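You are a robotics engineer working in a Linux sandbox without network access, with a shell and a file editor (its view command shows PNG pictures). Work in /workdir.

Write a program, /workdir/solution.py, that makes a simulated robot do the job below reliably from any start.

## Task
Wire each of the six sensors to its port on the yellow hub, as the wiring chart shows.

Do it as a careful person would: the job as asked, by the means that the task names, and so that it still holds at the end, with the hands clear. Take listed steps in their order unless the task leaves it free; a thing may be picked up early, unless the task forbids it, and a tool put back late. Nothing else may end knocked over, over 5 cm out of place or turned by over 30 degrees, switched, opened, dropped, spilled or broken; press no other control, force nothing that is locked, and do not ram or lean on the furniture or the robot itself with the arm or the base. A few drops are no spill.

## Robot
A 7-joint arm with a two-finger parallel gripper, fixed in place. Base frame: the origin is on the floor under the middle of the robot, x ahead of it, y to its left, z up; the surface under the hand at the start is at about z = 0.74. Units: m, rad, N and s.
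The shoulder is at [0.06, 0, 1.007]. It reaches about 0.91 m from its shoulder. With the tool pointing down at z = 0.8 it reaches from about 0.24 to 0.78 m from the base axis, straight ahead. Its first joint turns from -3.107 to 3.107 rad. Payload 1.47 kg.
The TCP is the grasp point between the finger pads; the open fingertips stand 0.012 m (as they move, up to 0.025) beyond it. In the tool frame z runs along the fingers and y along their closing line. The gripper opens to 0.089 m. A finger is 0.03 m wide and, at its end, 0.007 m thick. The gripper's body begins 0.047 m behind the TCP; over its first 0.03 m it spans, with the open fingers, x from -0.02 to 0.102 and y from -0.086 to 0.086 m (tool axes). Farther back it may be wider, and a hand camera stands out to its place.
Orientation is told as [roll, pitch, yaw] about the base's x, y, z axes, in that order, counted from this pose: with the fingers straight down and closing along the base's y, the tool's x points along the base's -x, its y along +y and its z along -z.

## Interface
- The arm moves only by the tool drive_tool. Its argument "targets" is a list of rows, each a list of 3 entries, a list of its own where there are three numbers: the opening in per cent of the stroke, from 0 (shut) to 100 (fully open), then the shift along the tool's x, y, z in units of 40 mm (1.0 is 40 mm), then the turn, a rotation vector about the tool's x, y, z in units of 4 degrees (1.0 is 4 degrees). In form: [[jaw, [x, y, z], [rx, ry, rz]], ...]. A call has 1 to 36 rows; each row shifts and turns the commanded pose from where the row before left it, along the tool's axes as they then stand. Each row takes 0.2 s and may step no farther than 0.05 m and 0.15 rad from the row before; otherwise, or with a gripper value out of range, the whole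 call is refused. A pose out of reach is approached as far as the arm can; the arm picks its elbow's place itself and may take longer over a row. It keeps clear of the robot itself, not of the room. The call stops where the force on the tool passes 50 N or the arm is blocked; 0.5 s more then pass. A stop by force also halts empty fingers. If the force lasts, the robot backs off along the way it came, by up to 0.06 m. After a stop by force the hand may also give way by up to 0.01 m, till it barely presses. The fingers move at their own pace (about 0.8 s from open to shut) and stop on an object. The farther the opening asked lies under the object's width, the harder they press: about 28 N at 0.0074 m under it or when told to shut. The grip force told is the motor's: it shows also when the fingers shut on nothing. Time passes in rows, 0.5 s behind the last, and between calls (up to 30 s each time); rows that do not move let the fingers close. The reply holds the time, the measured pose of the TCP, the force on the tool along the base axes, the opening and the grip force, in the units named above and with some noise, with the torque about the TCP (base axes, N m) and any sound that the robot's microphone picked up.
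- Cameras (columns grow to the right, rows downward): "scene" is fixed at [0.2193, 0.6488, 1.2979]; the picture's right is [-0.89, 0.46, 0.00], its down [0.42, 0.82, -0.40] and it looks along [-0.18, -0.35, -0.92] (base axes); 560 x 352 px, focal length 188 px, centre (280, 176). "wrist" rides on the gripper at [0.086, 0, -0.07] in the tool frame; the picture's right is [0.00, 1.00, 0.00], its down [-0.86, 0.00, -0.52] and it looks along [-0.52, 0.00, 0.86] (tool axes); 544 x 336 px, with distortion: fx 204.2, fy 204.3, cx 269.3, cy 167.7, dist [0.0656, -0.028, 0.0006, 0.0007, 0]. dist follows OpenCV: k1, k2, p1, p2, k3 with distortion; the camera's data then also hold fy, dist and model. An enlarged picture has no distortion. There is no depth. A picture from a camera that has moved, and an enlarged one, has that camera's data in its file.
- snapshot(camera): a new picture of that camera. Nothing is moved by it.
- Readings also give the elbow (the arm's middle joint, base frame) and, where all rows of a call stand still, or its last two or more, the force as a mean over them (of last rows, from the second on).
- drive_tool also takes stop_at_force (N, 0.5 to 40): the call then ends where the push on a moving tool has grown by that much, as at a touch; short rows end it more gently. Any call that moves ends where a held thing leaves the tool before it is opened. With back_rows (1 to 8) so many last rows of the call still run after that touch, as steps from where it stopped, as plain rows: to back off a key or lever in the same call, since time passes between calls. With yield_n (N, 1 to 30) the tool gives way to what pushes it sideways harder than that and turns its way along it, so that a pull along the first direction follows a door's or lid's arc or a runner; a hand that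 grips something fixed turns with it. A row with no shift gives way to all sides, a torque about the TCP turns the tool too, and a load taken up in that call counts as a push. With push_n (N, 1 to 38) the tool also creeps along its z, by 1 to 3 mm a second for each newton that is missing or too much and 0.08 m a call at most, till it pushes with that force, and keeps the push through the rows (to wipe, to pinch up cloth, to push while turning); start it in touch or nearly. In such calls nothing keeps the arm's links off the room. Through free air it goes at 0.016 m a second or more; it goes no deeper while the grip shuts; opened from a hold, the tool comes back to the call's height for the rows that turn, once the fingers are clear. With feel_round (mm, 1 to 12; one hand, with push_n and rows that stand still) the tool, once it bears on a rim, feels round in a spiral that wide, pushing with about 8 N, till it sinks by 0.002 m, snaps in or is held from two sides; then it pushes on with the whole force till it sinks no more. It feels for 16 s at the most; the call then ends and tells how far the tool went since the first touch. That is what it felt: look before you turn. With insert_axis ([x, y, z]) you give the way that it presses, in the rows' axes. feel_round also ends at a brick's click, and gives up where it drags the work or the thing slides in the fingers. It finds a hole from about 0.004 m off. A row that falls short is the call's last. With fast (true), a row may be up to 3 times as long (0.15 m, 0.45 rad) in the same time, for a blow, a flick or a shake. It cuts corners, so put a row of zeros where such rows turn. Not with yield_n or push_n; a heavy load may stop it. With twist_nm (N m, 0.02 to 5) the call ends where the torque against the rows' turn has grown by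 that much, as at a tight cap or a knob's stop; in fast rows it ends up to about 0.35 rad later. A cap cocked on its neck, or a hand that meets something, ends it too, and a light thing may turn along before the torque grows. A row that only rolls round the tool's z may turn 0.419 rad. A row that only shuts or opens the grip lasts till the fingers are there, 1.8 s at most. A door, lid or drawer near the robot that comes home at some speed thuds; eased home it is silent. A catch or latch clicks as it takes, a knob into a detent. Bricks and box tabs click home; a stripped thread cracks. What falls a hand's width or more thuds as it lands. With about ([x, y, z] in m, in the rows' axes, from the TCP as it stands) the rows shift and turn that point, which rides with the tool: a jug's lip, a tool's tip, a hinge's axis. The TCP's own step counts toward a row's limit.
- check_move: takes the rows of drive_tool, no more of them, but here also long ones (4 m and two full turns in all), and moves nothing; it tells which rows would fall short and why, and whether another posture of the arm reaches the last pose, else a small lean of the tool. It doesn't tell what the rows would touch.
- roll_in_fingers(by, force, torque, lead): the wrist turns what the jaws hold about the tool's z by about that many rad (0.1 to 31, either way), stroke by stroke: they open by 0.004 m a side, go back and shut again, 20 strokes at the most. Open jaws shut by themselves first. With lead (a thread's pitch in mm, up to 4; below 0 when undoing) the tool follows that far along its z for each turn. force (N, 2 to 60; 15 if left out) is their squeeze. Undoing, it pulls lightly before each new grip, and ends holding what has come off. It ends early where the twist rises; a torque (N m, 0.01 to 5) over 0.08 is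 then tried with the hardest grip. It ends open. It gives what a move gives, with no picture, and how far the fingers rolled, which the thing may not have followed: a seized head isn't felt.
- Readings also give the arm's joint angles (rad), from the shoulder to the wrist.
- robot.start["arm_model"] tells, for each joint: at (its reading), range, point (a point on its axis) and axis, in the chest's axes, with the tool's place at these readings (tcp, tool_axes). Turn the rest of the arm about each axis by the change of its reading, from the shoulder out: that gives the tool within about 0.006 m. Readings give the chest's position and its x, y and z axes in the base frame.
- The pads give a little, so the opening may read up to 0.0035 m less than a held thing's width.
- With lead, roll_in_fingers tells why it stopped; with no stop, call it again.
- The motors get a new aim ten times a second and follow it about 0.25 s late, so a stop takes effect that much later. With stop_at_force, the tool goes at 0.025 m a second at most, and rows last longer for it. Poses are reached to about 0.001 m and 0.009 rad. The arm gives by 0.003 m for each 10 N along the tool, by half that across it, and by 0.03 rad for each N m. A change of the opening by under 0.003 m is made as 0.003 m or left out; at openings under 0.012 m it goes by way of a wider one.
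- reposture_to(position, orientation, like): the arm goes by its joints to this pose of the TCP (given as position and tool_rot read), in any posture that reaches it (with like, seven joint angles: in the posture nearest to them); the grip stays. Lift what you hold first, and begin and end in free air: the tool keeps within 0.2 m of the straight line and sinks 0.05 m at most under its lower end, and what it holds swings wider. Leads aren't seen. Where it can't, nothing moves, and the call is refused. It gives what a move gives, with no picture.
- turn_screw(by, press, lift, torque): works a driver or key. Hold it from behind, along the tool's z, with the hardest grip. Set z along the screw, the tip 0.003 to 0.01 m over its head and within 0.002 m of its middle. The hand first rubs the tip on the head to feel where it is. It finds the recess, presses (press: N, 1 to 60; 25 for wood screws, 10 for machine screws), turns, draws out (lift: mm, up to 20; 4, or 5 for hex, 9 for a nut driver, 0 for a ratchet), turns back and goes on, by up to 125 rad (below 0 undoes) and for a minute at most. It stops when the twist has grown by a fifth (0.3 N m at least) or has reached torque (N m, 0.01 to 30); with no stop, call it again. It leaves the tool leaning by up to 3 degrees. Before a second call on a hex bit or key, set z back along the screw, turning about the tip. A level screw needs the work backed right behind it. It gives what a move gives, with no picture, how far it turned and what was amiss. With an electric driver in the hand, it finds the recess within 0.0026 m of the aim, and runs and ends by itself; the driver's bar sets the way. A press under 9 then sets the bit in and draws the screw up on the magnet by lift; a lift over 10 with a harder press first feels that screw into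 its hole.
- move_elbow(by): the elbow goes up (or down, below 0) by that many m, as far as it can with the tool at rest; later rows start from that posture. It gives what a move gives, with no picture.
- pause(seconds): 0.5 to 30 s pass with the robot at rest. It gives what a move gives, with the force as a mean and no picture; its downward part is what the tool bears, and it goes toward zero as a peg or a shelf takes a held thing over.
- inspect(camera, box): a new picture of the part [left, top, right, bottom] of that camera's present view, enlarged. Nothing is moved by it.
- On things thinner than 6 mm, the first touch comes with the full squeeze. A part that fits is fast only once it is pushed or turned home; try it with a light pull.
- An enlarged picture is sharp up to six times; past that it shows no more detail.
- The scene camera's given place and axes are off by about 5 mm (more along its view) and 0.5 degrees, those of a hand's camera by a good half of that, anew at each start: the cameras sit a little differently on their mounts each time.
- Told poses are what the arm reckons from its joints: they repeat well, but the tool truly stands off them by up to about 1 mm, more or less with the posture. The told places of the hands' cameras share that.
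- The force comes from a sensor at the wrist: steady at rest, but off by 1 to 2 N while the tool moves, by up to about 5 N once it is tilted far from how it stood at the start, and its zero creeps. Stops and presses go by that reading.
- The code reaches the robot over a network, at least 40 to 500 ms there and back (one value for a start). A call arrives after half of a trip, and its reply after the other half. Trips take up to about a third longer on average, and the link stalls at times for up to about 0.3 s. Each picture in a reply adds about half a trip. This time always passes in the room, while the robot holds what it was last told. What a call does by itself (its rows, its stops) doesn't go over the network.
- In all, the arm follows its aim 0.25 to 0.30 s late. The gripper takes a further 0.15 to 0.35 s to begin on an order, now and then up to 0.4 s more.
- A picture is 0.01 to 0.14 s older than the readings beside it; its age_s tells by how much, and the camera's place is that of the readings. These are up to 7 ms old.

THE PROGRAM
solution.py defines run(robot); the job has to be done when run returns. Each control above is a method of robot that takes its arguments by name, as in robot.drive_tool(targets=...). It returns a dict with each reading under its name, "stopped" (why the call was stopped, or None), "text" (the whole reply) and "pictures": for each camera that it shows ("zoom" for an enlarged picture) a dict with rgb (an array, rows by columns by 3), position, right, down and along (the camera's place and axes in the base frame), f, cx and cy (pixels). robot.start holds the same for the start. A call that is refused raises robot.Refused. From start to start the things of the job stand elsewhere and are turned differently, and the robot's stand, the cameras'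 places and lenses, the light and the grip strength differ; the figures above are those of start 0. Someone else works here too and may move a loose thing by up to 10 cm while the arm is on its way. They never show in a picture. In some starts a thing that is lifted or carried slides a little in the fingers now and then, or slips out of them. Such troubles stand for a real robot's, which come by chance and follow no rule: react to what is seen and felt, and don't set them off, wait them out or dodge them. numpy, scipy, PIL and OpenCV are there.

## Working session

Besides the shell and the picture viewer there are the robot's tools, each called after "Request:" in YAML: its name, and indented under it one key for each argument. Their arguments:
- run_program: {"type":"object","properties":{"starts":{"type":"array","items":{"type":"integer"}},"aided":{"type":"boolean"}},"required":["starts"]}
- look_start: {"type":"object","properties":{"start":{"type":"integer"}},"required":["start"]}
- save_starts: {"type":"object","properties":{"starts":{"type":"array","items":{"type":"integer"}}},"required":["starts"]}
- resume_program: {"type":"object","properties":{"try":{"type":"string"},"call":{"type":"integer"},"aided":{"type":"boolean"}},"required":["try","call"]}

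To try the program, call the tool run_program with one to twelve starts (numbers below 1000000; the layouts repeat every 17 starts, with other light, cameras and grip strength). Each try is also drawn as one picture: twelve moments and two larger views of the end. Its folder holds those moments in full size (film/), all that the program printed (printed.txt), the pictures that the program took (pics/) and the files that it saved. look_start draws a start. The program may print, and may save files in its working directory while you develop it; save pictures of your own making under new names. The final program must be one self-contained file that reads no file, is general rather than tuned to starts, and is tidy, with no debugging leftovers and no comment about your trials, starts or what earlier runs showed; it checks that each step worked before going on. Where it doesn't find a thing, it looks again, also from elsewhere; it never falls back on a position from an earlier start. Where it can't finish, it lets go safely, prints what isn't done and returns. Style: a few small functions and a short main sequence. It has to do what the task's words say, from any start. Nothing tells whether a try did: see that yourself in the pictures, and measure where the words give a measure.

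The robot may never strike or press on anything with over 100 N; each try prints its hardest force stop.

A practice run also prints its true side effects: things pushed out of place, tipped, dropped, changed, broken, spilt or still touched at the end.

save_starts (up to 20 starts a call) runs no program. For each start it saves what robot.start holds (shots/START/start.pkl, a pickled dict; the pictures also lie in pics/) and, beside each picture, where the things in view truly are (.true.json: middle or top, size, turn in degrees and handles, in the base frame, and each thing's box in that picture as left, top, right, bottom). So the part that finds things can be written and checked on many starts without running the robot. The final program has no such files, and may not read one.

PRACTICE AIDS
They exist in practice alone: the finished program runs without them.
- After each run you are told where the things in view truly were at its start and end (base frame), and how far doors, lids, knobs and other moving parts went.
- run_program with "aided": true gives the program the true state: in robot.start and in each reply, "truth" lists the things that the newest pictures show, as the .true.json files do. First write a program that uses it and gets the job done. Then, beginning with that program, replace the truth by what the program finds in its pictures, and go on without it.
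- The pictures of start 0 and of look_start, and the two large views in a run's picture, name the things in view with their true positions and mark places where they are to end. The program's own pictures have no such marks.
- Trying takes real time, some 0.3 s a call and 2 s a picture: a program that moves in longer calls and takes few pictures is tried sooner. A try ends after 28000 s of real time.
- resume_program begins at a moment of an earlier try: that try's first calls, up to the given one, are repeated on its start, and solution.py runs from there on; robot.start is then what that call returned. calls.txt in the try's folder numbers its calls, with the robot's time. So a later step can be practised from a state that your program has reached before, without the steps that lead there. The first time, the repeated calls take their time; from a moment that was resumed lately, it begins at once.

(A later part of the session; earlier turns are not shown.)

```bash
cd /workdir; cat src/l_job.py src/m_run.py; cat dev/main.py dev/util.py dev/cfg.py dev/build.sh dev/sub.py
```

```text
# ---------------------------------------------------------------- the steps of the job

TAIL = CORD_LENGTH + 0.035
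MOST_STEPS = 120


def seat(bench, lead, socket, home):
    if not home:
        raise Setback("the plug did not click in")
    bench.seated[socket], bench.colours[socket] = plug_over(socket, 0, HOME), lead.colour
    bench.depths.pop(socket, None)


def approach(arm, above, anchor):
    """Poses up to one above a socket; where the cord from an anchor has much slack, they hang it out to the robot's side."""
    poses = [arm.pose.moved(EZ * max(0, above.p[2] - arm.pose.p[2])), above]
    if anchor is not None and norm(above.p - anchor) < 0.17:
        poses.insert(1, tethered([above.moved([-0.05, 0, 0.2])], anchor, TETHER - 0.04)[0])
    return tethered(poses, anchor, TETHER)


def plug_in(bench, scene, lead, grasp, socket, partner):
    """Take a plug and put it into a socket; gives the places where its lead should then lie."""
    if stands_in(grasp.plug, socket):
        return seat(bench, lead, socket, push_home(bench, socket))
    arm, balls = bench.arm, scene.without(lead, bench.seated.get(partner)).obstacles(SOCKETS[socket], 1)
    anchor = cord_root(bench.seated[partner]) if partner in bench.seated else None
    held = take(bench, scene, lead, grasp)
    wall = best_wall(arm, balls, held, socket, anchor)
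    first = plug_over(socket, 0, 0) @ held.inverse() if wall is None else roll_path(held, wall)[0][0]
    here, over, places = arm.pose, upright(first.p, 0.15, first.R), [SOCKETS[socket], SOCKETS[partner]]
    if anchor is None:
        spot = landing_spot(balls, [first.p, plug_over(socket, 0, HOME).p], partner)
        lift_free(arm, lead.cord[-1 if grasp.plug is lead.plugs[0] else 0], TAIL, over.R)
        bench.rest = arm.within_reach(upright(best_lane(arm, balls, 0, spot)[1], 0.03, over.R))
        land(arm, spot, TAIL, over)
        places.append(spot)
    else:
        poses = [here.moved(-0.03 * here.R[:, 2]), upright(here.p, 0.15, here.R), over]
        carry(arm, *tethered(poses, anchor, max(TETHER - 0.015, norm(here.p - anchor) - 0.02)))
    if wall is not None:
        held = roll_upright(arm, measure_held(bench, held), wall)
    heading = best_heading(arm, balls, held, socket, partner)
    carry(arm, *approach(arm, plug_over(socket, heading, 0.055) @ held.inverse(), anchor))
    seat(bench, lead, socket, push_in(bench, held, socket, heading))
    return np.array(places)


def lay_plug(bench, scene, lead, grasp):
    """Take a loose lead by a plug and lay it flat on the free table."""
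    far_end = lead.cord[-1 if grasp.plug is lead.plugs[0] else 0]
    start, finish = best_lane(bench.arm, scene.without(lead).obstacles(np.zeros(3), 1), TAIL, far_end)
    lay(bench, far_end, TAIL, start, laid_flat(take(bench, scene, lead, grasp), finish, start - finish))


def straighten(bench, scene, lead, grasp, socket, partner):
    """Pull a half wired lead straight by its loose plug, and lay that flat; gives the places where it should then lie."""
    arm, anchor = bench.arm, bench.seated[partner].p
    finish = drawn_end(scene.without(lead).obstacles(anchor, 1), anchor, lead.cord[-1], SOCKETS[socket])
    way = unit((finish - anchor) * [1, 1, 0])
    held = take(bench, scene, lead, grasp)
    goal = laid_flat(held, finish, turn(EZ * arm.free_turn(unwinding(lead, -way), finish)) @ grasp.plug.R[:, 0])
    here, height = arm.pose, max(arm.pose.p[2] + 0.02, 0.06 if lead.cord[-1, 0] < -0.07 else 0.15)
    poses = [here.moved(-0.02 * here.R[:, 2]), upright(here.p, height, here.R), upright(here.p, height, goal.R)]
    carry(arm, *tethered(poses, anchor, max(0.24, norm(here.p - anchor) - 0.02)))
    bench.rest = goal.moved(-0.1 * way)
    carry(arm, upright(bench.rest.p, height, goal.R), bench.rest.moved(0.012 * EZ))
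    arm.move(goal.moved(6 * MM * EZ + 0.025 * way), step=3 * MM, stop_at_force=4)
    PROBE(arm, anchor)
    arm.move(goal.moved(way * ((arm.pose.p - goal.p) @ way - 0.012)), stop_at_force=4)
    let_go(bench)
    return np.array([anchor, SOCKETS[socket], finish])


def lay_out(bench, scene, lead, grasp):
    """Pinch a loose lead's cord and lay it flat on the free table."""
    lengths = np.array([grasp.index, len(lead.cord) - 1 - grasp.index]) * CORD_STEP
    end, tail = lengths.argmax(), lengths.max() + 0.035
    start, finish = best_lane(bench.arm, scene.without(lead).obstacles(np.zeros(3), 1), tail, lead.cord[-end])
    trailing = np.sign((lead.cord[grasp.index + 4 * end - 2] - lead.cord[grasp.index]) @ grasp.hand.R[:, 0])
    take(bench, scene, lead, grasp)
    lay(bench, lead.cord[-end], tail, start, Pose(finish + 0.045 * EZ, axes_from(-EZ, trailing * (start - finish))))


def bring_over(bench, scene, lead, grasp, socket, partner):
    """Pinch the cord of a half wired lead and lay its loose end on the free table; gives the places where it should then lie."""
    arm, anchor = bench.arm, bench.seated[partner].p
    tether, tail = grasp.index * CORD_STEP - 0.015, (len(lead.cord) - grasp.index) * CORD_STEP + 0.03
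    finish = drawn_end(scene.without(lead).obstacles(anchor, 1), anchor, lead.cord[-1] * [0, 1, 0], SOCKETS[socket])
    trailing = np.sign((lead.cord[grasp.index + 2] - lead.cord[grasp.index]) @ grasp.hand.R[:, 0])
    spot = np.array([-0.21, anchor[1] + 0.6 * (finish[1] - anchor[1]), 0.047])
    goal = tethered([Pose(spot, axes_from(-EZ, trailing * (spot - anchor)))], anchor, tether)[0]
    take(bench, scene, lead, grasp)
    lift_free(arm, lead.cord[-1], tail, goal.R, anchor, tether)
    bench.rest = goal
    land(arm, finish, tail, goal, anchor, tether)
    let_go(bench)
    return np.array([anchor, SOCKETS[socket], goal.p, finish])


def pull_aside(bench, scene, lead, grasp):
    """Draw a wired lead's cord off the sockets, to the robot's side."""
    arm = bench.arm
    take(bench, scene, lead, grasp)
    here = arm.pose
    arm.move(here.moved(0.01 * EZ), Pose([-0.11, here.p[1], max(here.p[2], 0.09)], here.R), stop_at_force=4)
    let_go(bench)


# ---------------------------------------------------------------- choosing the next step

class Step:
    """An action that begins with a grasp on a lead, and what it costs."""

    def __init__(self, action, lead, grasp, *sockets):
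        self.action, self.lead, self.grasp, self.sockets = action, lead, grasp, sockets
        self.cost = grasp.cost


def cheapest(steps):
    return min(steps, key=lambda step: step.cost, default=Step(None, None, NO_GRASP))


def lead_balls(lead):
    return Scene([], lead.plugs, [lead]).obstacles(np.zeros(3), 1)


def cover(scene, lead):
    """How many other leads lie on a lead."""
    own, count = lead_balls(lead), 0
    for other in scene.leads:
        balls = lead_balls(other)
        i, j = np.nonzero(cdist(own[:, :2], balls[:, :2]) < own[:, 3:4] + balls[:, 3] + MM)
        count += other is not lead and (balls[j, 2] > own[i, 2]).any()
    return count


def on_socket(balls, socket):
    return ((norm(balls[:, :2] - SOCKETS[socket, :2]) < balls[:, 3] + 7.5 * MM) & (balls[:, 2] < TOP + 0.05)).any()


def in_the_way(balls, pair):
    """How much some balls lie on a pair of sockets, or where the lead between them is to run."""
    low, high = np.sort(SOCKETS[list(pair), 1])
    between = (balls[:, 0] < 0.01) & (balls[:, 1] > low - 0.03) & (balls[:, 1] < high + 0.03)
    return 0.3 * between.sum() + 10 * any(on_socket(balls, socket) for socket in pair)


def mistrust(bench, lead, places, action):
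    """A cost for each of some places on a lead, by how often an action has begun there, and on that lead at all."""
    tried = np.reshape([place for name, colour, place in bench.tried if (name, colour) == (action.__name__, lead.colour)], (-1, 3))
    return (cdist(np.reshape(places, (-1, 3)), tried) < 0.025).sum(1) + 0.25 * len(tried)


def is_loose(bench, lead):
    return not any(plug in bench.seated.values() for plug in lead.plugs)


def by_plug(bench, scene, lead, plug, action, *sockets):
    """The step that does an action with the grasp on a plug that suits it."""
    site = Site(scene, lead, plug, None if action is plug_in else unwinding(lead) if action is straighten else 0.0)
    step = Step(action, lead, plug_grasp(bench.arm, site, plug), *sockets)
    under_fittings = box_distance(plug_balls(plug)[:, :3], FITTINGS[:2]).min() < 6 * MM
    near_boot = lead.clarity[norm(lead.cord - plug(BOOT_END)) < 0.03].mean()
    step.cost += mistrust(bench, lead, plug.p, action)[0] + 1.5 * under_fittings
    step.cost += 3 * max(0, 0.4 - near_boot) + 1.5 * max(0, site.hook - 1.5) * (action is plug_in)
    return step


def laying_out(bench, scene, lead):
    """The best step that takes a loose lead to the free table, by a plug or by its cord."""
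    steps = [by_plug(bench, scene, lead, plug, lay_plug) for plug in lead.plugs]
    for step in steps:
        step.cost += 2
    if cheapest(steps).cost > 2.8:
        from_end = np.minimum(np.arange(len(lead.cord)), np.arange(len(lead.cord))[::-1])
        wish = 2.8 + 0.03 * np.abs(from_end - 12) + mistrust(bench, lead, lead.cord, lay_out)
        steps.append(Step(lay_out, lead, cord_grasp(bench.arm, scene, lead, wish)))
    return cheapest(steps)


def bringing_over(bench, scene, lead, socket, partner):
    index = np.arange(len(lead.cord))
    wish = np.where(index < 20, np.inf, 2.5 + 0.002 * (index - 52) ** 2) + mistrust(bench, lead, lead.cord, bring_over)
    return Step(bring_over, lead, cord_grasp(bench.arm, scene, lead, wish), socket, partner)


def pulling_aside(bench, scene, lead, socket):
    """The best step that takes a plugged-in lead off a socket: by its cord, or else by drawing it out of its sensor."""
    wish = 15 * norm(lead.cord - SOCKETS[socket]) + 0.05 * np.abs(np.arange(len(lead.cord)) - len(lead.cord) / 2)
    steps = [Step(pull_aside, lead, cord_grasp(bench.arm, scene, lead, wish + 2 * mistrust(bench, lead, lead.cord, pull_aside)))]
    for sensor, port in bench.wiring:
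        if bench.seated.get(sensor) in lead.plugs and bench.seated.get(port) in lead.plugs:
            lead.begin_at(bench.seated[port])
            steps.append(by_plug(bench, scene, lead, lead.plugs[1], straighten, sensor, port))
            steps[-1].cost += 3.5
    return cheapest(steps)


def clearing(bench, scene, step):
    """The step itself, or one that frees its socket if another lead lies on it."""
    for lead in scene.leads if step.action is plug_in else ():
        if lead is not step.lead and on_socket(lead_balls(lead), step.sockets[0]):
            if is_loose(bench, lead):
                return laying_out(bench, scene, lead)
            return pulling_aside(bench, scene, lead, step.sockets[0])
    return step


def finish_lead(bench, scene, socket, partner):
    """The best step for the loose end of the lead that is in the partner socket."""
    lead = next((lead for lead in scene.leads if bench.seated[partner] in lead.plugs), None)
    if lead is None:
        return cheapest([])
    lead.begin_at(bench.seated[partner])
    steps = []
    if len(lead.plugs) == 2:
        steps = [by_plug(bench, scene, lead, lead.plugs[1], action, socket, partner) for action in (plug_in, straighten)]
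        steps[0].cost += 2.5 * would_loop(bench.arm, lead, socket)
        steps[1].cost += 1.5
    if cheapest(steps).cost > 2.5:
        steps.append(bringing_over(bench, scene, lead, socket, partner))
        steps[-1].cost += 2 * (len(steps) > 1 and lead.cord[-1, 0] < -0.1)
    return cheapest(steps)


def begin_lead(bench, scene, pairs):
    """The best step for the loose lead that is best taken next."""
    loose, options = [lead for lead in scene.leads if pairs and is_loose(bench, lead)], []
    for lead in loose:
        others = np.vstack([lead_balls(other) for other in loose if other is not lead] + [np.zeros((0, 5))])
        costs = [in_the_way(others, pair) + 4 * (norm(np.subtract(*SOCKETS[list(pair)])) < 0.15) + 5 * abs(SOCKETS[pair[0], 1])
                 for pair in pairs]
        on_board = min(3.0, 0.2 * (lead.cord[:, 0] < 0.015).sum())
        doubt = 3 * (len(lead.plugs) < 2) + 4 * max(0, 0.5 - lead.clarity.mean())
        options.append((min(costs) + 2 * cover(scene, lead) + doubt - on_board, lead, pairs[np.argmin(costs)]))
    best = cheapest([])
    for cost, lead, (sensor, port) in sorted(options, key=lambda option: option[0]):
        if cost < best.cost - 0.5:
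            step = cheapest([by_plug(bench, scene, lead, plug, plug_in, port, sensor) for plug in lead.plugs])
            if step.cost > 2:
                step = cheapest([step, laying_out(bench, scene, lead)])
            step.cost += cost
            best = cheapest([best, step])
    return best


def choose_step(bench, scene):
    halves = [(a, b) for pair in bench.wiring for a, b in (pair, pair[::-1]) if b in bench.seated and a not in bench.seated]
    step = cheapest([finish_lead(bench, scene, *half) for half in halves])
    if step.cost == np.inf and (not halves or len(scene.views) == 2 * len(STANDPOINTS)):
        step = begin_lead(bench, scene, [pair for pair in bench.wiring if not set(pair) & set(bench.seated)])
    freeing = clearing(bench, scene, step)
    return freeing if freeing.cost < 6 else step


def next_step(bench, scene):
    """Do what brings the job on; gives the places to look at afterwards, or None for the whole bench."""
    step = choose_step(bench, scene)
    if step.cost == np.inf:
        raise Setback("nothing is seen that can be taken")
    grasp = step.grasp
    bench.tried.append((step.action.__name__, step.lead.colour, step.lead.cord[grasp.index] if grasp.plug is None else grasp.plug.p))
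    places = step.action(bench, scene, step.lead, grasp, *step.sockets)
    if step.action is plug_in:
        bench.tried.pop()
    return places if sum(socket in bench.seated for socket in step.sockets) == 1 else None


def check_home(bench, sockets):
    """Press on the plugs in some sockets, striking each off the list."""
    while sockets:
        push_home(bench, sockets.pop())


def wire_up(bench, views):
    """Step by step, till touch and a last look show all plugs home."""
    unchecked = []
    for _ in range(MOST_STEPS):
        try:
            scene = bench.scene_in(views)
            if len(bench.seated) < len(SOCKETS):
                unchecked = sorted(range(len(SOCKETS)), key=lambda socket: SOCKETS[socket, 1])
                interest = next_step(bench, scene)
            elif unchecked:
                interest = check_home(bench, unchecked)
            else:
                return
        except (Setback, ValueError, bench.robot.Refused) as setback:
            print("Looking again:", setback)
            put_down(bench)
            interest = None
        views = bench.look_round(interest)
    raise Setback("the leads have been tried often enough")


# ---------------------------------------------------------------- the job

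def get_ready(bench):
    """Find the board and read the chart, looking again from elsewhere if need be; gives the views of the board."""
    for aside in (0.0, 0.05, -0.05):
        try:
            views = bench.settle_in(aside)
            bench.learn_wiring(views)
            return views
        except Setback as setback:
            print("Looking again:", setback)
            bench.arm.withdraw()
    raise Setback("the board or the chart could not be made out")


def report(bench):
    for sensor, port in bench.wiring:
        if not {sensor, port} <= set(bench.seated):
            print(f"Not done: sensor {sensor - len(PORTS) + 1} from the left is not wired to port {port + 1}.")


def run(robot):
    bench = Bench(robot)
    try:
        wire_up(bench, get_ready(bench))
        print("All six sensors are wired.")
    except (Setback, robot.Refused) as trouble:
        print("The job is not done:", trouble)
        put_down(bench)
        report(bench)
    bench.arm.withdraw()

exec(open('/workdir/dev/cfg.py').read())
B=[None]
class Enough(BaseException): pass
def N(): return B[0].robot.n
def keep(name,im): cv2.imwrite('d%04d_%s.jpg'%(N(),name),im)
def scene_pic(name,point=None,zoom=3):
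    b=B[0];v=View(b.robot.start['pictures']['scene']).placed(b.arm.frame,ORIGIN)
    c=v.project(b.arm.pose.p if point is None else point);h=np.array([280,176])/zoom;c=np.clip(c,h,np.array([560,352])-h)
    keep(name,b.robot.inspect(camera='scene',box=np.r_[c-h,c+h].tolist())['pictures']['zoom']['rgb'][:,:,::-1])
def wrapf(name,before=None,after=None):
    f=globals()[name]
    def g(*a,**k):
        if before: before(*a,**k)
        r=f(*a,**k)
        if after: after(r,*a,**k)
        return r
    globals()[name]=g
_look=Eyes.look_at;LAST=[]
def look(s,*a): v=_look(s,*a);LAST[:]=LAST[-1:]+[v];return v
Eyes.look_at=look
mm=lambda p:np.round(np.asarray(p)*1e3).astype(int).tolist()
STEP=[0]
def b_step(bench,scene):
    save(bench,scene);STEP[0]+=1
    LOG('== call',N(),'t=%.0f'%bench.robot.t,'real %.0f'%(time.time()-T0),'seated',sorted(bench.seated),'views',len(scene.views),'plugs',len(scene.plugs),' '.join('%s%d:%.2f'%(COLOURS[l.colour][0],len(l.plugs),l.clarity.mean()) for l in scene.leads))
    if STEP[0]>STEPS: raise Enough()
wrapf('next_step',b_step)
def b_take(bench,scene,lead,g): LOG(' take',COLOURS[lead.colour],'cord %d'%g.index if g.plug is None else 'plug w%.0f roll %.2f'%(g.width*1e3,held_roll(g.hand.inverse()@g.plug)),'cost %.1f'%g.cost,'at',mm(g.hand.p),'z',g.hand.R[:,2].round(2))
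def a_take(r,bench,scene,lead,g): keep('take',draw(LAST[-1],[] if g.plug is None else [bench.arm.pose@r],pts=(bench.arm.pose@r).p[None]));LOG('  down',N(),'F',bench.arm.force.round(1),'open %.1f'%(bench.arm.opening*1e3),'depth',((TIP_Z-r([[.008,0,0],[.02,0,0]])[:,2])*1e3).round(1))
wrapf('take',b_take,a_take)
wrapf('lift_free',None,lambda r,arm,end,tail,*a:(scene_pic('hang',arm.pose.p-EZ*tail*.6,2) if PICS else 0))
wrapf('land',lambda arm,spot,tail,goal,*a:LOG(' land',N(),mm(spot),'->',mm(goal.p)))
def b_roll(arm,held,wall): LOG(' roll',N(),'wall',mm(wall.p[:2]),'roll %.2f'%held_roll(held))
wrapf('roll_upright',b_roll)
wrapf('push_in',lambda b,h,s,hd:LOG(' push',N(),'socket',s,'heading %.2f'%hd))
_fit=fit_held;FITS=[]
def fit_held(*a): r=_fit(*a);FITS.append(r);return r
_meas=measure_held
def measure_held(bench,held):
    FITS.clear()
    try: return _meas(bench,held)
    finally:
        p,f=max(FITS,key=lambda t:t[1]);h=bench.arm.pose.inverse()@p
        LOG('  held',N(),'found %.2f'%f,'tip moved',((h(PIN_TIP)-held(PIN_TIP))*1e3).round(1),'roll %.2f pitch %.2f'%(held_roll(h),h.R[2,0]),'x %.1f'%(h.p[0]*1e3),'depth',((TIP_Z-h([[.008,0,0],[.02,0,0]])[:,2])*1e3).round(1),'open %.1f'%(bench.arm.opening*1e3))
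        keep('held',draw(LAST[-1],[p]))
SC=[None]
_si=Bench.scene_in
def scene_in(s,v):
    before=set(s.seated);SC[0]=_si(s,v)
    if before!=set(s.seated): LOG(' UNSEATED',before-set(s.seated))
    return SC[0]
Bench.scene_in=scene_in
wrapf('choose_step',None,lambda r,*a:LOG(' step',r.action and r.action.__name__,r.sockets,'%.1f'%r.cost))
def PROBE(arm,anchor): LOG(' ran',N(),'reach %.0f'%(norm((arm.pose.p-anchor)[:2])*1e3),'F',arm.force.round(1));keep('ran',draw(B[0].eyes.look_at(arm.pose([0,0,.02]),2)))
def b_put(bench):
    import sys
    if not isinstance(sys.exc_info()[1],Setback): import traceback;LOG('EXC',traceback.format_exc())
    LOG(' SETBACK',N(),sys.exc_info()[1],'at',mm(bench.arm.pose.p),'F',bench.arm.force.round(1),'open %.1f'%(bench.arm.opening*1e3))
    if LAST: keep('last',draw(LAST[-1]))
    keep('fail',draw(bench.eyes.look_at(bench.arm.pose.p,1.3)));scene_pic('fail')
wrapf('put_down',b_put)
_run=run;_init=Bench.__init__
def init(s,r): _init(s,r);B[0]=s
Bench.__init__=init
_lw=Bench.learn_wiring
def lw(bench,views): _lw(bench,views);LOG('wiring',bench.wiring,bench.wiring==[(6,1),(7,3),(8,0),(9,5),(10,2),(11,4)]);keep('chart',draw(LAST[-1]))
Bench.learn_wiring=lw
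def a_wire(r,bench,v): save(bench,SC[0]);LOG('DONE',N(),sorted(bench.seated));scene_pic('done',np.zeros(3),2)
wrapf('wire_up',None,a_wire)
wrapf('push_home',lambda b,s:LOG(' home',N(),s))
_print=print
def print(*a,**k):
    if k or not str(a[0]).startswith('Looking'): _print(*a,**k)
    elif not B[0].wiring: LOG(*a)
def run(robot):
    global T0
    T0=time.time()
    try:
        if RESUME:
            key=min(RESUME,key=lambda k:abs(pickle.load(open('/workdir/runs/%s/st%04d.pkl'%k,'rb')).get('t',0)-robot.start['t']))
            bench,scene=restore(robot,*key);B[0]=bench;wire_up(bench,scene.views)
        else: _run(Counted(robot))
    except Enough: pass
    except Exception:
        import traceback;LOG(traceback.format_exc());print('EXC')
    print('seated',len(B[0].seated),'steps',STEP[0],'t %.0f real %.0f'%(B[0].robot.t,time.time()-T0))
_press=press
def press(arm,ready,most):
    out=[];f0=[]
    def note(reply):
        r=Arm.note(arm,reply);f0.append(arm.force);f=arm.frame.R.T@(arm.force-f0[0]);d=(arm.pose.p-ready.p)*1e3
        out.append('%.1f:%.0f'%(-d[2],f[2])+('(%.0f,%.0f|%.1f,%.1f)'%(*f[:2],*d[:2]) if 2<len(f0)<5 else ''))
        if len(f0)==1 and norm(d)>2: out.append('OFF %s joints %s'%(d.round(1),arm.joints.round(2)))
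        return r
    arm.note=note
    try: r=_press(arm,ready,most)
    finally: del arm.note
    LOG('  press' if most<25 else '  cap',r[0],' '.join(out));return r
wrapf('colour_fits',None,lambda r,*a:LOG('  colours',np.round(r,1)))


import pickle, time, os
np.set_printoptions(precision=4,suppress=True,linewidth=170)
P=lambda q:(q.p,q.R)
def pack(v): return (dict(rgb=v.rgb,f=v.f,cx=v.centre[0],cy=v.centre[1],position=v.told.p,right=v.told.R[:,0],down=v.told.R[:,1],along=v.told.R[:,2]),P(v.told_hand),v.opening)
def fmt(p): return '%s z%s x%s'%((p.p*1e3).round(1),p.R[:,2].round(2),p.R[:,0].round(2))
class Counted:
    def __init__(s,robot,n=0,start=None): s.r=robot;s.n=n;s.start=start or robot.start;s.t=0;s.Refused=robot.Refused
    def __getattr__(s,k):
        f=getattr(s.r,k)
        def g(**kw):
            s.n+=1;r=f(**kw);s.t=r.get('t',s.t)
            if r.get('stopped') or 'heard' in r['text']: LOG('   call',s.n,(r.get('stopped') or '')[:40],[l for l in r['text'].split('\n') if 'heard' in l],np.round(r['ft_force'],1),'open %.4f'%r['opening'])
            if k in('drive_tool','move_elbow','reposture_to'):
                with open('moves.txt','a') as o: print(s.n,k[:5],len(kw.get('targets',())),'%.1f'%s.t,np.round(r['position'],3),np.round(r['joint angles'],2),np.round(r['ft_force'],0),'|'.join(l[:160] for l in r['text'].split('\n') if not l.startswith(('t:','position','tool_rot','ft_','moment','opening','grip_','joint','elbow','chest'))),file=o)
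            return r
        return g
def LOG(*a):
    with open('log.txt','a') as f: print(*a,file=f)
def save(bench,scene=None):
    d=dict(start=bench.robot.start,frame=P(bench.arm.frame),mount=P(bench.eyes.mount),white=bench.white,wiring=bench.wiring,seated={k:P(v) for k,v in bench.seated.items()},t=bench.robot.t,jaw=bench.arm.jaw,tried=bench.tried,colours=bench.colours)
    if scene is not None:
        d.update(views=[pack(v) for v in scene.views],plugs=[P(p) for p in scene.plugs],leads=[(l.colour,[scene.plugs.index(p) for p in l.plugs],l.cord,l.clarity) for l in scene.leads])
        cv2.imwrite('sk%04d.png'%bench.robot.n,sketch(scene.leads,scene.plugs))
    pickle.dump(d,open('st%04d.pkl'%bench.robot.n,'wb'))
def restore(robot,run,n):
    d=pickle.load(open('/workdir/runs/%s/st%04d.pkl'%(run,n),'rb'))
    bench=Bench(Counted(robot,n,d['start']) if robot else type('R',(),dict(start=d['start'])))
    bench.arm.frame,bench.eyes.mount,bench.white,bench.wiring=Pose(*d['frame']),Pose(*d['mount']),d['white'],d['wiring']
    bench.seated={k:Pose(*v) for k,v in d['seated'].items()}
    if robot: bench.arm.note(robot.start)
    bench.arm.jaw=d['jaw'];scene=None;bench.tried=d.get('tried',[])
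    if 'views' in d:
        plugs=[next((q for q in bench.seated.values() if norm(q.p-p[0])<1e-9),Pose(*p)) for p in d['plugs']]
        scene=Scene([View(p,Pose(*h),o).placed(bench.arm.frame,bench.eyes.mount) for p,h,o in d['views']],plugs,[Lead(c,[plugs[i] for i in I],cord,cl) for c,I,cord,cl in d['leads']])
    bench.colours=d.get('colours') or {k:next((l.colour for l in scene.leads if v in l.plugs),0) for k,v in bench.seated.items()}
    return bench,scene
def draw(view,plugs=(),cords=(),scale=1.0,pts=None):
    im=cv2.resize(view.rgb[:,:,::-1],None,fx=scale,fy=scale,interpolation=cv2.INTER_CUBIC)
    F=lambda P:np.round(((view.project(P)+.5)*scale-.5)*16).astype(np.int32)
    for k,p in enumerate(plugs):
        if not view.shows(p.p,-200): continue
        for part in PARTS: cv2.polylines(im,[cv2.convexHull(F(p(plug_skin((part,),0.001))))],True,(0,255,0),1,cv2.LINE_AA,4)
    for c in cords: cv2.polylines(im,[F(c)],False,(255,255,0),1,cv2.LINE_AA,4)
    if pts is not None:
        for q in F(pts): cv2.circle(im,tuple(q.tolist()),16,(255,0,255),-1,cv2.LINE_AA,4)
    return im
PAL=[(0,220,255),(255,255,255),(0,0,0),(0,200,0),(0,0,220),(200,0,160)]
def sketch(leads,plugs,w=960,h=580):
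    im=np.full((h,w,3),(150,120,100),np.uint8)
    F=lambda Q:np.c_[w/2-Q[:,1]*1000,300-Q[:,0]*1000].round().astype(np.int32)
    for lo,hi in BLOCKS[[3,0,1,2,4]]:
        a,b=F(np.array([lo,hi]));cv2.rectangle(im,a.tolist(),b.tolist(),(110,110,110) if hi[2]>.01 else (170,170,170),-1)
    for q in F(np.vstack([SOCKETS,HOLES])): cv2.circle(im,q.tolist(),6,(190,190,190),1)
    for p in plugs:
        for part in PARTS[::-1]: cv2.fillConvexPoly(im,cv2.convexHull(F(p(plug_skin((part,),.002)))),(0,130,255) if part is BODY or part is BOOT else (220,220,220))
    seg=sorted(((l.cord[k][2],k,l) for l in leads for k in range(len(l.cord)-1)),key=lambda t:t[0])
    for z,k,l in seg:
        a,b=F(l.cord[k:k+2]);cv2.line(im,a.tolist(),b.tolist(),PAL[l.colour],int(2+z/.025) if l.clarity[k]>.05 else 1)
    return im
SHOTS=[]
def shot(label,im):
    im=np.ascontiguousarray(cv2.resize(im,(480,300),interpolation=cv2.INTER_AREA));cv2.putText(im,label,(3,14),0,0.5,(0,255,255),1);SHOTS.append(im)
    L=SHOTS+[SHOTS[0]*0]*(-len(SHOTS)%4)
    cv2.imwrite('sheet.png',np.vstack([np.hstack(L[i:i+4]) for i in range(0,len(L),4)]))
def scene_shot(bench,label,point=None,zoom=3):
    v=View(bench.robot.start['pictures']['scene']).placed(bench.arm.frame,ORIGIN)
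    c=v.project(bench.arm.pose.p if point is None else point);h=np.array([280,176])/zoom;c=np.clip(c,h,np.array([560,352])-h)
    shot(label,bench.robot.inspect(camera='scene',box=np.r_[c-h,c+h].tolist())['pictures']['zoom']['rgb'][:,:,::-1])
def wrist_shot(bench,label,point,zoom=1.05,plugs=()):
    shot(label,draw(bench.eyes.look_at(point,zoom),plugs))
STEPS=1;PICS=1;RESUME=[('031_start32',40)]
#!/bin/bash
cd /workdir; cat src/[a-y]_*.py "$@" > solution.py; python3 -m py_compile solution.py && wc -l solution.py
def sub(p,*pairs):
    p='/workdir/'+(p if '/' in p else 'src/'+p);s=open(p).read()
    for a,b in zip(pairs[::2],pairs[1::2]):
        assert a in s,(p,a);s=s.replace(a,b)
    open(p,'w').write(s)
```

```bash
cd /workdir; cat src/h_plan.py
```

```text
# ---------------------------------------------------------------- choosing grasps

PLUG_BALLS = np.array([[0, 0, 1, 7], [0, 0, -6, 7], [0, 0, -13, 7], [0, 0, -20, 7], [0, 0, -28, 3], [0, 0, -32.5, 3],
                       [9, 0, 0, 4.5], [13, 0, 0, 4.5], [17, 0, 0, 4]]) * MM
ROOM = np.vstack([BLOCKS, FITTINGS, TABLE - [0, 0, 4 * MM], FURNITURE])
BOOT_HOLD = PAD_HALF + 8.1 * MM


def plug_balls(plug):
    return np.c_[plug(PLUG_BALLS[:, :3]), PLUG_BALLS[:, 3]]


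def box_outline(boxes):
    """Points on the edges and faces of boxes, closer together on small ones."""
    points = []
    for low, high in boxes:
        counts = np.clip(np.ceil((high - low) / (16 * MM)).astype(int) + 1, 2, 4)
        cells = grid(*[np.linspace(0, 1, count) for count in counts])
        points.append(low + cells[((cells == 0) | (cells == 1)).sum(1) >= 2] * (high - low))
    return np.vstack(points)


def room_clearance(places, turns, opening):
    """How far the hand stays from the fixed things at each of some poses."""
    points = (places[:, None] + box_outline(hand_boxes(opening)) @ turns.transpose(0, 2, 1)).astype(np.float32)
    near = [box for box in ROOM if (box[0] < points.max((0, 1)) + 0.01).all() and (box[1] > points.min((0, 1)) - 0.01).all()]
    return box_distance(points, np.array(near, np.float32)).min(1)


def touched(places, turns, boxes, balls):
    """For each pose of the hand and each ball, how much the ball is in the way of some boxes on the hand (0 to 1)."""
    local = ((balls[None, :, :3] - places[:, None]) @ turns).astype(np.float32)
    return np.clip((balls[:, 3] + 1.5 * MM - box_distance(local, boxes.astype(np.float32))) / (3 * MM), 0, 1)


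class Scene:
    """The plugs and leads that a round of views shows."""

    def __init__(self, views, plugs, leads):
        self.views, self.plugs, self.leads = views, plugs, leads

    def without(self, lead, kept=None):
        """The scene as it is once a lead has been taken up, but for one plug that may be kept."""
        plugs = [plug for plug in self.plugs if plug is kept or plug not in lead.plugs]
        return Scene(self.views, plugs, [other for other in self.leads if other is not lead])

    def obstacles(self, near, reach, without=None, skipped=()):
        """Balls for the plugs and cords round a place, with a weight that tells how bad it is to touch each."""
        balls = [np.c_[plug_balls(plug), np.full(len(PLUG_BALLS), 2.0)] for plug in self.plugs if plug is not without]
        for lead in self.leads:
            sure = lead.sure > 0.1
            sure[list(skipped) if lead is without else []] = False
            balls.append(np.c_[lead.cord[sure], np.tile([CORD_RADIUS, 0.35], (sure.sum(), 1))])
        balls = np.vstack(balls + [np.zeros((0, 5))])
        return balls[norm(balls[:, :3] - near) < reach]


class Grasp:
    """A pose and an opening from which the fingers close on a plug, or on the cord at one of its points."""

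    def __init__(self, cost, hand, opening, width, plug=None, index=None):
        self.cost, self.hand, self.opening, self.width, self.plug, self.index = cost, hand, opening, width, plug, index


NO_GRASP = Grasp(np.inf, None, 0, 0)


def best_hand(arm, hands, costs, opening, balls, foreign, sweep):
    """The cheapest of some poses of the hand that is in reach and free, with its cost.

    With a sweep, which is how far the hand is to turn afterwards, it may take hold either way round."""
    if not hands:
        return np.inf, None
    if sweep is not None:
        hands = hands + [Pose(hand.p, hand.R * [-1, -1, 1]) for hand in hands]
    places, turns = np.array([hand.p for hand in hands]), np.array([hand.R for hand in hands])
    if sweep is not None:
        rolls = wrap(bearing(arm.outward(places)) - bearing(turns[:, :, 0]))
        costs = np.tile(costs, 2) + 0.03 * np.abs(rolls) + np.clip(np.abs(rolls - sweep) - 2.6, 0, 1.5)
    lean = np.arccos(np.clip(-turns[:, 2, 2], -1, 1))
    costs = np.where(lean < 0.8, costs + 1.2 * lean ** 2, np.inf)
    free = np.isfinite(costs)
    if free.any():
        costs[free] = np.where(room_clearance(places[free], turns[free], opening) > 1.5 * MM, costs[free], np.inf)
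    free = np.nonzero(np.isfinite(costs))[0]
    jaws = np.array([[[-PAD_HALF, -opening / 2, -45 * MM], [PAD_HALF, opening / 2, TIP_Z]]])
    costs[free] += touched(places[free], turns[free], hand_boxes(opening), balls) @ balls[:, 4]
    costs[free] += touched(places[free], turns[free], jaws, foreign) @ foreign[:, 4]
    for k in np.argsort(costs)[:len(free)]:
        if costs[k] < 6 and arm.reaches(hands[k], hands[k].moved(-0.06 * hands[k].R[:, 2])):
            return costs[k], hands[k]
    return np.inf, None


def hand_on(thing, roll, pitch, held_at):
    """The hand turned against a thing from the straight hold, so that the thing's origin is at a place in the tool frame."""
    R = thing.R @ turn(EX * roll) @ DOWN @ turn(EY * pitch)
    return Pose(thing.p - R @ held_at, R)


def lowest_point(hand, opening):
    return hand.p[2] + (finger_boxes(opening) * hand.R[2]).min(1).sum(1).min()


def stood(hand, opening, floor, cord):
    """The hand drawn back along its fingers till these stand neither in the floor nor in a piece of cord."""
    x, y, z = np.abs(hand.local(cord)).T
    under = (x < PAD_HALF + MM) & (np.abs(y - opening / 2 - 3.5 * MM) < 5 * MM)
    back = max((floor - lowest_point(hand, opening)) / max(-hand.R[2, 2], 0.5), (TIP_Z + MM - z[under]).max(initial=0))
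    return hand.moved(-back * hand.R[:, 2])


def depth_of(hand, point):
    """How far a point lies behind the fingertips, in mm."""
    return (TIP_Z - hand.local(point)[2]) / MM


class Site:
    """What lies round a plug: its floor, its own cord by the boot, the obstacles, and those that must not come between the jaws.

    The sweep is None for a plug that is to be put in; one that is only to be moved may have its cord pressed flat."""

    def __init__(self, scene, lead, plug, sweep):
        bottom = plug(PLUG_SKIN)[:, 2].min()
        self.floor = max(bottom, -2 * MM) if bottom < 2 * MM else 0.0
        cord = lead.cord[:11] if plug is lead.plugs[0] else lead.cord[:-12:-1]
        low = self.floor + CORD_RADIUS
        self.sweep, self.cord = sweep, np.clip(cord, [-1, -1, low], [1, 1, 1 if sweep is None else low])
        self.hook = angle_between(plug.R[:, 0], cord[10] - cord[6])
        self.balls = scene.obstacles(plug.p, 0.17, plug)
        own = cdist(self.balls[:, :3], cord).min(1) < 0.1 * MM
        self.balls[own, 4] = 0.08
        self.foreign = self.balls[~own]

    def best_hand(self, arm, hands, costs, opening):
        return best_hand(arm, hands, np.array(costs), opening, self.balls, self.foreign, self.sweep)


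def boot_grasp(arm, site, plug, opening):
    from_above, level = np.arctan2(-plug.R[2, 1], plug.R[2, 2]), np.arcsin(plug.R[2, 0])
    hands, costs, pitches = [], [], np.r_[np.linspace(-0.45, 0.45, 7), 0.54, level - [0.04, 0.12, 0.2]]
    for lean, pitch, depth in grid([0, -0.15, 0.15, -0.35, 0.35, -0.6, 0.6], pitches[np.abs(pitches) < 0.55], [8, 5.5, 4]):
        roll = wrap(from_above + lean)
        if abs(roll) < 1.95:
            hand = hand_on(plug, roll, pitch, [BOOT_HOLD, 0, TIP_Z - (depth - 12 * np.sin(pitch)) * MM])
            hands.append(stood(hand, opening, site.floor, site.cord))
            shallow = max(0, 6.5 - depth_of(hands[-1], plug(EX * 12 * MM)))
            costs.append(0.3 + 1.2 * pitch ** 2 + 0.03 * shallow ** 3 + 0.03 * shallow + max(0, abs(roll) - 1.6))
    return Grasp(*site.best_hand(arm, hands, costs, opening), opening, BOOT_WIDTH, plug)


def body_grasp(arm, site, plug, opening):
    choices = grid([0, -0.25, 0.25], np.linspace(-0.45, 0.45, 7), [0, 8, -8], [12, 6]) if plug.R[2, 2] > 0.4 else np.zeros((0, 4))
    hands = [stood(hand_on(plug, roll, pitch, [x * MM, 0, TIP_Z - depth * MM]), opening, site.floor, site.cord)
             for roll, pitch, x, depth in choices]
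    shallow = np.array([12 - depth_of(hand, plug.p) for hand in hands])
    costs = choices[:, :3] ** 2 @ [8, 2, 0.003] + 0.002 * shallow ** 3
    return Grasp(*site.best_hand(arm, hands, costs, opening), opening, BODY_WIDTH, plug)


def side_grasp(arm, site, plug, opening):
    """A grasp across the body of a lying plug, good for laying it elsewhere."""
    hands, costs = [], []
    for roll, along, depth in grid([0, -0.3, 0.3], [-24, -18, -10], [7, 4, 11]) if abs(plug.R[2, 2]) < 0.85 else ():
        spot = Pose(plug(EZ * along * MM), axes_from(EZ, plug.R[:, 2]))
        hand = stood(hand_on(spot, roll, 0, EZ * (TIP_Z - depth * MM)), opening, site.floor, site.cord)
        axis = hand.local(plug(np.outer(np.arange(-26, 6), EZ) * MM))
        gripped = ((np.abs(axis[:, 0]) < PAD_HALF) & (axis[:, 2] < TIP_Z - 2.5 * MM)).sum()
        if gripped > 8 and box_distance(hand.local(plug(PLUG_BALLS[6:, :3])), finger_boxes(BODY_WIDTH)).min() > 4.5 * MM:
            hands.append(hand)
            crossed = (np.abs(hand.local(site.cord)[:, :2]) < [PAD_HALF + 3 * MM, 7 * MM]).all(1).any()
            costs.append(0.05 * max(0, 18 - gripped) + 0.3 * (depth_of(hand, spot.p) < 5) + 2 * crossed)
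    return Grasp(*site.best_hand(arm, hands, costs, opening), opening, BODY_WIDTH, plug)


def plug_grasp(arm, site, plug):
    """The best grasp on a plug. To be put in, it is taken by its body if it stands, else by its boot."""
    kinds = [(boot_grasp, 22, 0), (boot_grasp, 15, 0.25), (boot_grasp, 32, 0.15), (body_grasp, 28, 0), (body_grasp, 21, 0.3)]
    if site.sweep is not None:
        kinds = [(side_grasp, 26, 0), (side_grasp, 20, 0.3)] + kinds
    best = NO_GRASP
    for kind, opening, extra in kinds:
        if best.cost > extra + 0.3:
            grasp = kind(arm, site, plug, opening * MM)
            grasp.cost = extra + grasp.cost * (1 if site.sweep is None or kind is side_grasp else 0.5)
            best = min(best, grasp, key=lambda g: g.cost)
    return best


def cord_grasp(arm, scene, lead, wish):
    """The best pinch on a cord; wish gives a cost for each of its points."""
    best, opening = NO_GRASP, 16 * MM
    wish = wish + 3 * np.clip(0.5 - lead.sure, 0, 1) + 0.3 * np.clip(6 - box_distance(lead.cord, SOLIDS) / MM, 0, 4)
    wish = wish + 8 * np.maximum(lead.cord[:, 2] - 0.08, 0)
    for k in sorted(range(4, len(lead.cord) - 4, 2), key=lambda k: wish[k]):
        along, place = unit(lead.cord[k + 2] - lead.cord[k - 2]), np.maximum(lead.cord[k], [-1, -1, CORD_RADIUS])
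        if wish[k] + 0.2 > best.cost or abs(along[2]) > 0.75 or lead.sure[k] < 0.25:
            continue
        hands, costs = [], []
        for roll, pitch, depth in grid([0, -0.3, 0.3], [0, -0.3, 0.3, -0.6, 0.6], [7, 4, 2] + [14] * int(place[2] > 0.07)):
            spot = Pose(place, axes_from(EZ, along))
            hand = hand_on(spot, roll, pitch, [-np.sign(pitch) * 11 * MM * (depth < 5), 0, TIP_Z - depth * MM])
            hands.append(stood(hand, opening, 0, lead.cord[:0]))
            depth = depth_of(hands[-1], place)
            costs.append(wish[k] + along[2] ** 2 + 0.06 * max(0, 5 - depth) ** 2 - 0.01 * depth if depth > 1 else np.inf)
        balls = scene.obstacles(place, 0.17)
        foreign = scene.obstacles(place, 0.06, lead, range(max(0, k - 5), min(len(lead.cord), k + 6)))
        grasp = Grasp(*best_hand(arm, hands, np.array(costs), opening, balls, foreign, 0), opening, 2 * CORD_RADIUS, index=k)
        best = min(best, grasp, key=lambda g: g.cost)
    return best


# ---------------------------------------------------------------- choosing places

# Points on the top edges of the board's walls, with x pointing away from the wall.
WALLS = ([Pose([20 * MM, y * MM, TOP], np.eye(3)) for y in np.r_[-100:101:20, (SENSORS[:, 1:2] / MM + [-14, 14]).ravel()]]
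         + [Pose([-50 * MM, y * MM, TOP], turn(EZ * np.pi)) for y in range(-100, 101, 20)]
         + [Pose([-12 * MM, side * 302 * MM, TOP], turn(EZ * side * np.pi / 2)) for side in (1, -1)])
PIN_BALL, PIN_RADIUS = 32.5 * MM, 2.7 * MM
TETHER = 0.265
DRAWN = 0.36
LANE = -0.165


def cord_root(plug):
    """Where the cord has left a plug's boot and is free to bend."""
    return plug([35 * MM, 0, 0])


def stretch(plug, anchor):
    """How much of the tether it takes to join a plug to an anchor."""
    way = anchor - cord_root(plug)
    return norm(way) + 8 * MM * angle_between(plug.R[:, 0], way)


def brushed(plugs, balls):
    """How much each ball is in the way of a plug that goes through some poses (0 to 1)."""
    own = np.vstack([plug_balls(plug) for plug in plugs])
    gaps = cdist(balls[:, :3], own[:, :3]) - own[:, 3] - balls[:, 3:4]
    return np.clip((1.5 * MM - gaps.min(1)) / (3 * MM), 0, 1)


def path_cost(hands, plugs, opening, balls):
    """How bad it is to take the hand and the plug in it through some poses."""
    places, turns = np.array([hand.p for hand in hands]), np.array([hand.R for hand in hands])
    if room_clearance(places, turns, opening).min() < MM:
        return np.inf
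    balls = balls[norm(balls[:, :3] - places[0]) < 0.2]
    return (touched(places, turns, hand_boxes(opening), balls).max(0) + 2 * brushed(plugs, balls)) @ balls[:, 4]


def held_roll(held):
    """How far a held plug's pin is turned about the boot, away from along the fingers."""
    return np.arctan2(held.R[2, 1], -held.R[2, 2])


def roll_path(held, wall):
    """Poses of the hand and the plug that turn the pin down against a wall."""
    roll = held_roll(held)
    start = max(0.45, np.pi / 2 - abs(roll))

    def plug_at(rise, slope):
        depth = np.interp(rise, [0.45, 1.0], [11, 4.5]) * MM
        place = [PIN_RADIUS + PIN_BALL * np.cos(rise), 0, PIN_BALL * np.sin(rise) - depth]
        return wall @ Pose(place, axes_from([np.cos(slope), 0, np.sin(slope)], -np.sign(roll) * EY))

    rises, slopes = np.linspace(start, np.pi / 2, 9), np.linspace(start, np.pi / 2 - abs(roll), 9)
    return [plug_at(rise, slope) @ held.inverse() for rise, slope in zip(rises, slopes)], [plug_at(rise, rise) for rise in rises]


def best_wall(arm, balls, held, socket, anchor):
    """The freest piece of wall near a socket at which to turn the held plug; None if its pin points down already."""
    if abs(held_roll(held)) < 0.3:
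        return None
    costs = []
    for wall in WALLS:
        hands, plugs = (poses[::2] for poses in roll_path(held, wall))
        above = [[pose.moved(EZ * rise) for pose in (poses[0], poses[-1]) for rise in (0.02, 0.04)] for poses in (hands, plugs)]
        costs.append(6 * norm(wall.p - SOCKETS[socket]) + path_cost(hands + above[0], plugs + above[1], BOOT_WIDTH, balls))
        if anchor is not None:
            costs[-1] += 300 * max(0, max(stretch(plug, anchor) for plug in plugs) - TETHER + 0.02)
    for k in np.argsort(costs):
        if costs[k] < 15 and arm.reaches(*roll_path(held, WALLS[k])[0][::8]):
            return WALLS[k]
    raise Setback("there is no free wall to turn the plug at")


def plug_over(socket, heading, gap):
    """An upright plug with its pin's tip so far above a socket; at heading 0 its boot points at the robot."""
    return Pose(SOCKETS[socket] - PIN_TIP + gap * EZ, turn(EZ * (np.pi + heading)))


def stands_in(plug, socket):
    x, y, z = plug(PIN_TIP) - SOCKETS[socket]
    return np.hypot(x, y) < 4 * MM and z < -2 * MM and plug.R[2, 2] > 0.96


def best_heading(arm, balls, held, socket, partner):
    """The way for a plug's boot to point: to the robot's side, a little to the other end, and clear of the rest."""
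    wish = np.sign(SOCKETS[socket, 1] - SOCKETS[partner, 1]) * (0.15 if socket < 6 else 0.45)
    wish *= norm(SOCKETS[socket] - SOCKETS[partner]) > 0.15
    headings, costs = wish + np.arange(-6, 7) * 0.15, []
    for heading in headings:
        plugs = [plug_over(socket, heading, gap) for gap in (HOME, 5 * MM, 25 * MM)]
        hands = [plug @ held.inverse() for plug in plugs]
        costs.append(3 * (heading - wish) ** 2 + path_cost(hands, plugs, 18 * MM, balls) if arm.reaches(hands[0]) else np.inf)
    return headings[np.argmin(costs)]


def crowding(places, balls, reach):
    """How much lies within some reach of each place, seen from above."""
    return np.clip(1 - cdist(places[:, :2], balls[:, :2]) / reach, 0, 1) @ balls[:, 4]


def landing_spot(balls, stops, partner):
    """A free place on the robot's side for a loose plug, from which its cord just reaches some stops."""
    spots = grid(LANE + np.array([-0.03, -0.015, 0]), np.arange(-0.4, 0.41, 0.02), [0])
    slack = cdist(spots, stops).max(1) - 0.35
    costs = crowding(spots, balls, 0.08) + (slack / 0.03) ** 2 + 5 * norm(spots - SOCKETS[partner]) + 10 * np.abs(spots[:, 0] - LANE + 0.015)
    return spots[costs.argmin()]


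def drawn_end(balls, anchor, loose, socket):
    """A free place on the robot's side at which a cord ends that is drawn out straight from its seated plug, past a socket."""
    side = np.sign(socket[1] - anchor[1])
    ends = anchor * [1, 1, 0] + [[x, side * np.sqrt(DRAWN ** 2 - x ** 2), 0] for x in (-0.16, -0.18, -0.2)]
    costs = sum(crowding(loose + (ends - loose) * share, balls, 0.06) for share in np.linspace(0.3, 1.1, 4))
    costs += 10 * norm(ends - loose) + 10 * np.abs(ends[:, 0] + 0.18)
    return ends[(costs + 100 * np.maximum(np.abs(ends[:, 1]) - 0.41, 0)).argmin()]


def unwinding(lead, *ways):
    """How far a lead's second plug has to turn, the way round that opens its cord, to point its boot along that and then some ways."""
    plug = lead.plugs[1]
    bearings = np.unwrap(bearing(np.vstack([plug.R[:, 0], lead.cord[::-1] - plug.p, *ways])))
    return bearings[-1] - bearings[0]


def would_loop(arm, lead, socket):
    """Whether the last joint can turn a lead's second plug to a socket only the way round that puts a loop into the cord."""
    first, plug = lead.plugs
    outward = bearing(arm.outward(plug.p))
    possible = wrap(outward - bearing(-plug.R[:, 0])) - outward
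    return abs(unwinding(lead, first.p - SOCKETS[socket], -EX) - possible) > np.pi


def laid_flat(held, place, way):
    """The pose of the hand that lays the held plug on the table at a place, as flat as may be, its boot pointing some way."""
    turns = [axes_from(side * np.cross(way, EZ), way * [1, 1, 0]) @ held.R.T for side in (1, -1)]
    lean, heading = split_tilt(min(turns, key=lambda R: R[2, 2]))
    hand = Pose(np.zeros(3), join_tilt(unit(lean) * min(norm(lean), 0.5), heading))
    lowest = hand(np.vstack([held(PLUG_SKIN), box_outline(finger_boxes(0.025))]))[:, 2].min()
    return hand.moved((place - hand(held.p)) * [1, 1, 0] + EZ * (MM - lowest))


def best_lane(arm, balls, tail, near):
    """Start and end of a free stretch of table along which to lay a loose lead's tail.

    It lies behind the strip, from where no lead can reach over the table's edge and slide off."""
    lanes = grid([0.14, 0.165, 0.19], np.arange(-0.18, 0.28, 0.03), [1, -1])
    ends = lanes * [1, 1, 0]
    starts = ends + np.outer(lanes[:, 2], EY) * 0.9 * tail
    costs = sum(weight * crowding(ends + (starts - ends) * share, balls, 0.07) for share, weight in ((0, 1), (0.2, 0.5), (0.6, 0.15), (1, 0.3)))
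    costs += 2 * norm(starts - near) + 15 * ends[:, 0] + 3 * np.abs(ends[:, 1]) + 100 * np.maximum(np.abs(starts[:, 1]) - 0.27, 0)
    k = next((k for k in np.argsort(costs) if arm.reaches(Pose(ends[k] + 0.09 * EZ, turn(-0.33 * EY) @ DOWN))), costs.argmin())
    return starts[k], ends[k]
```

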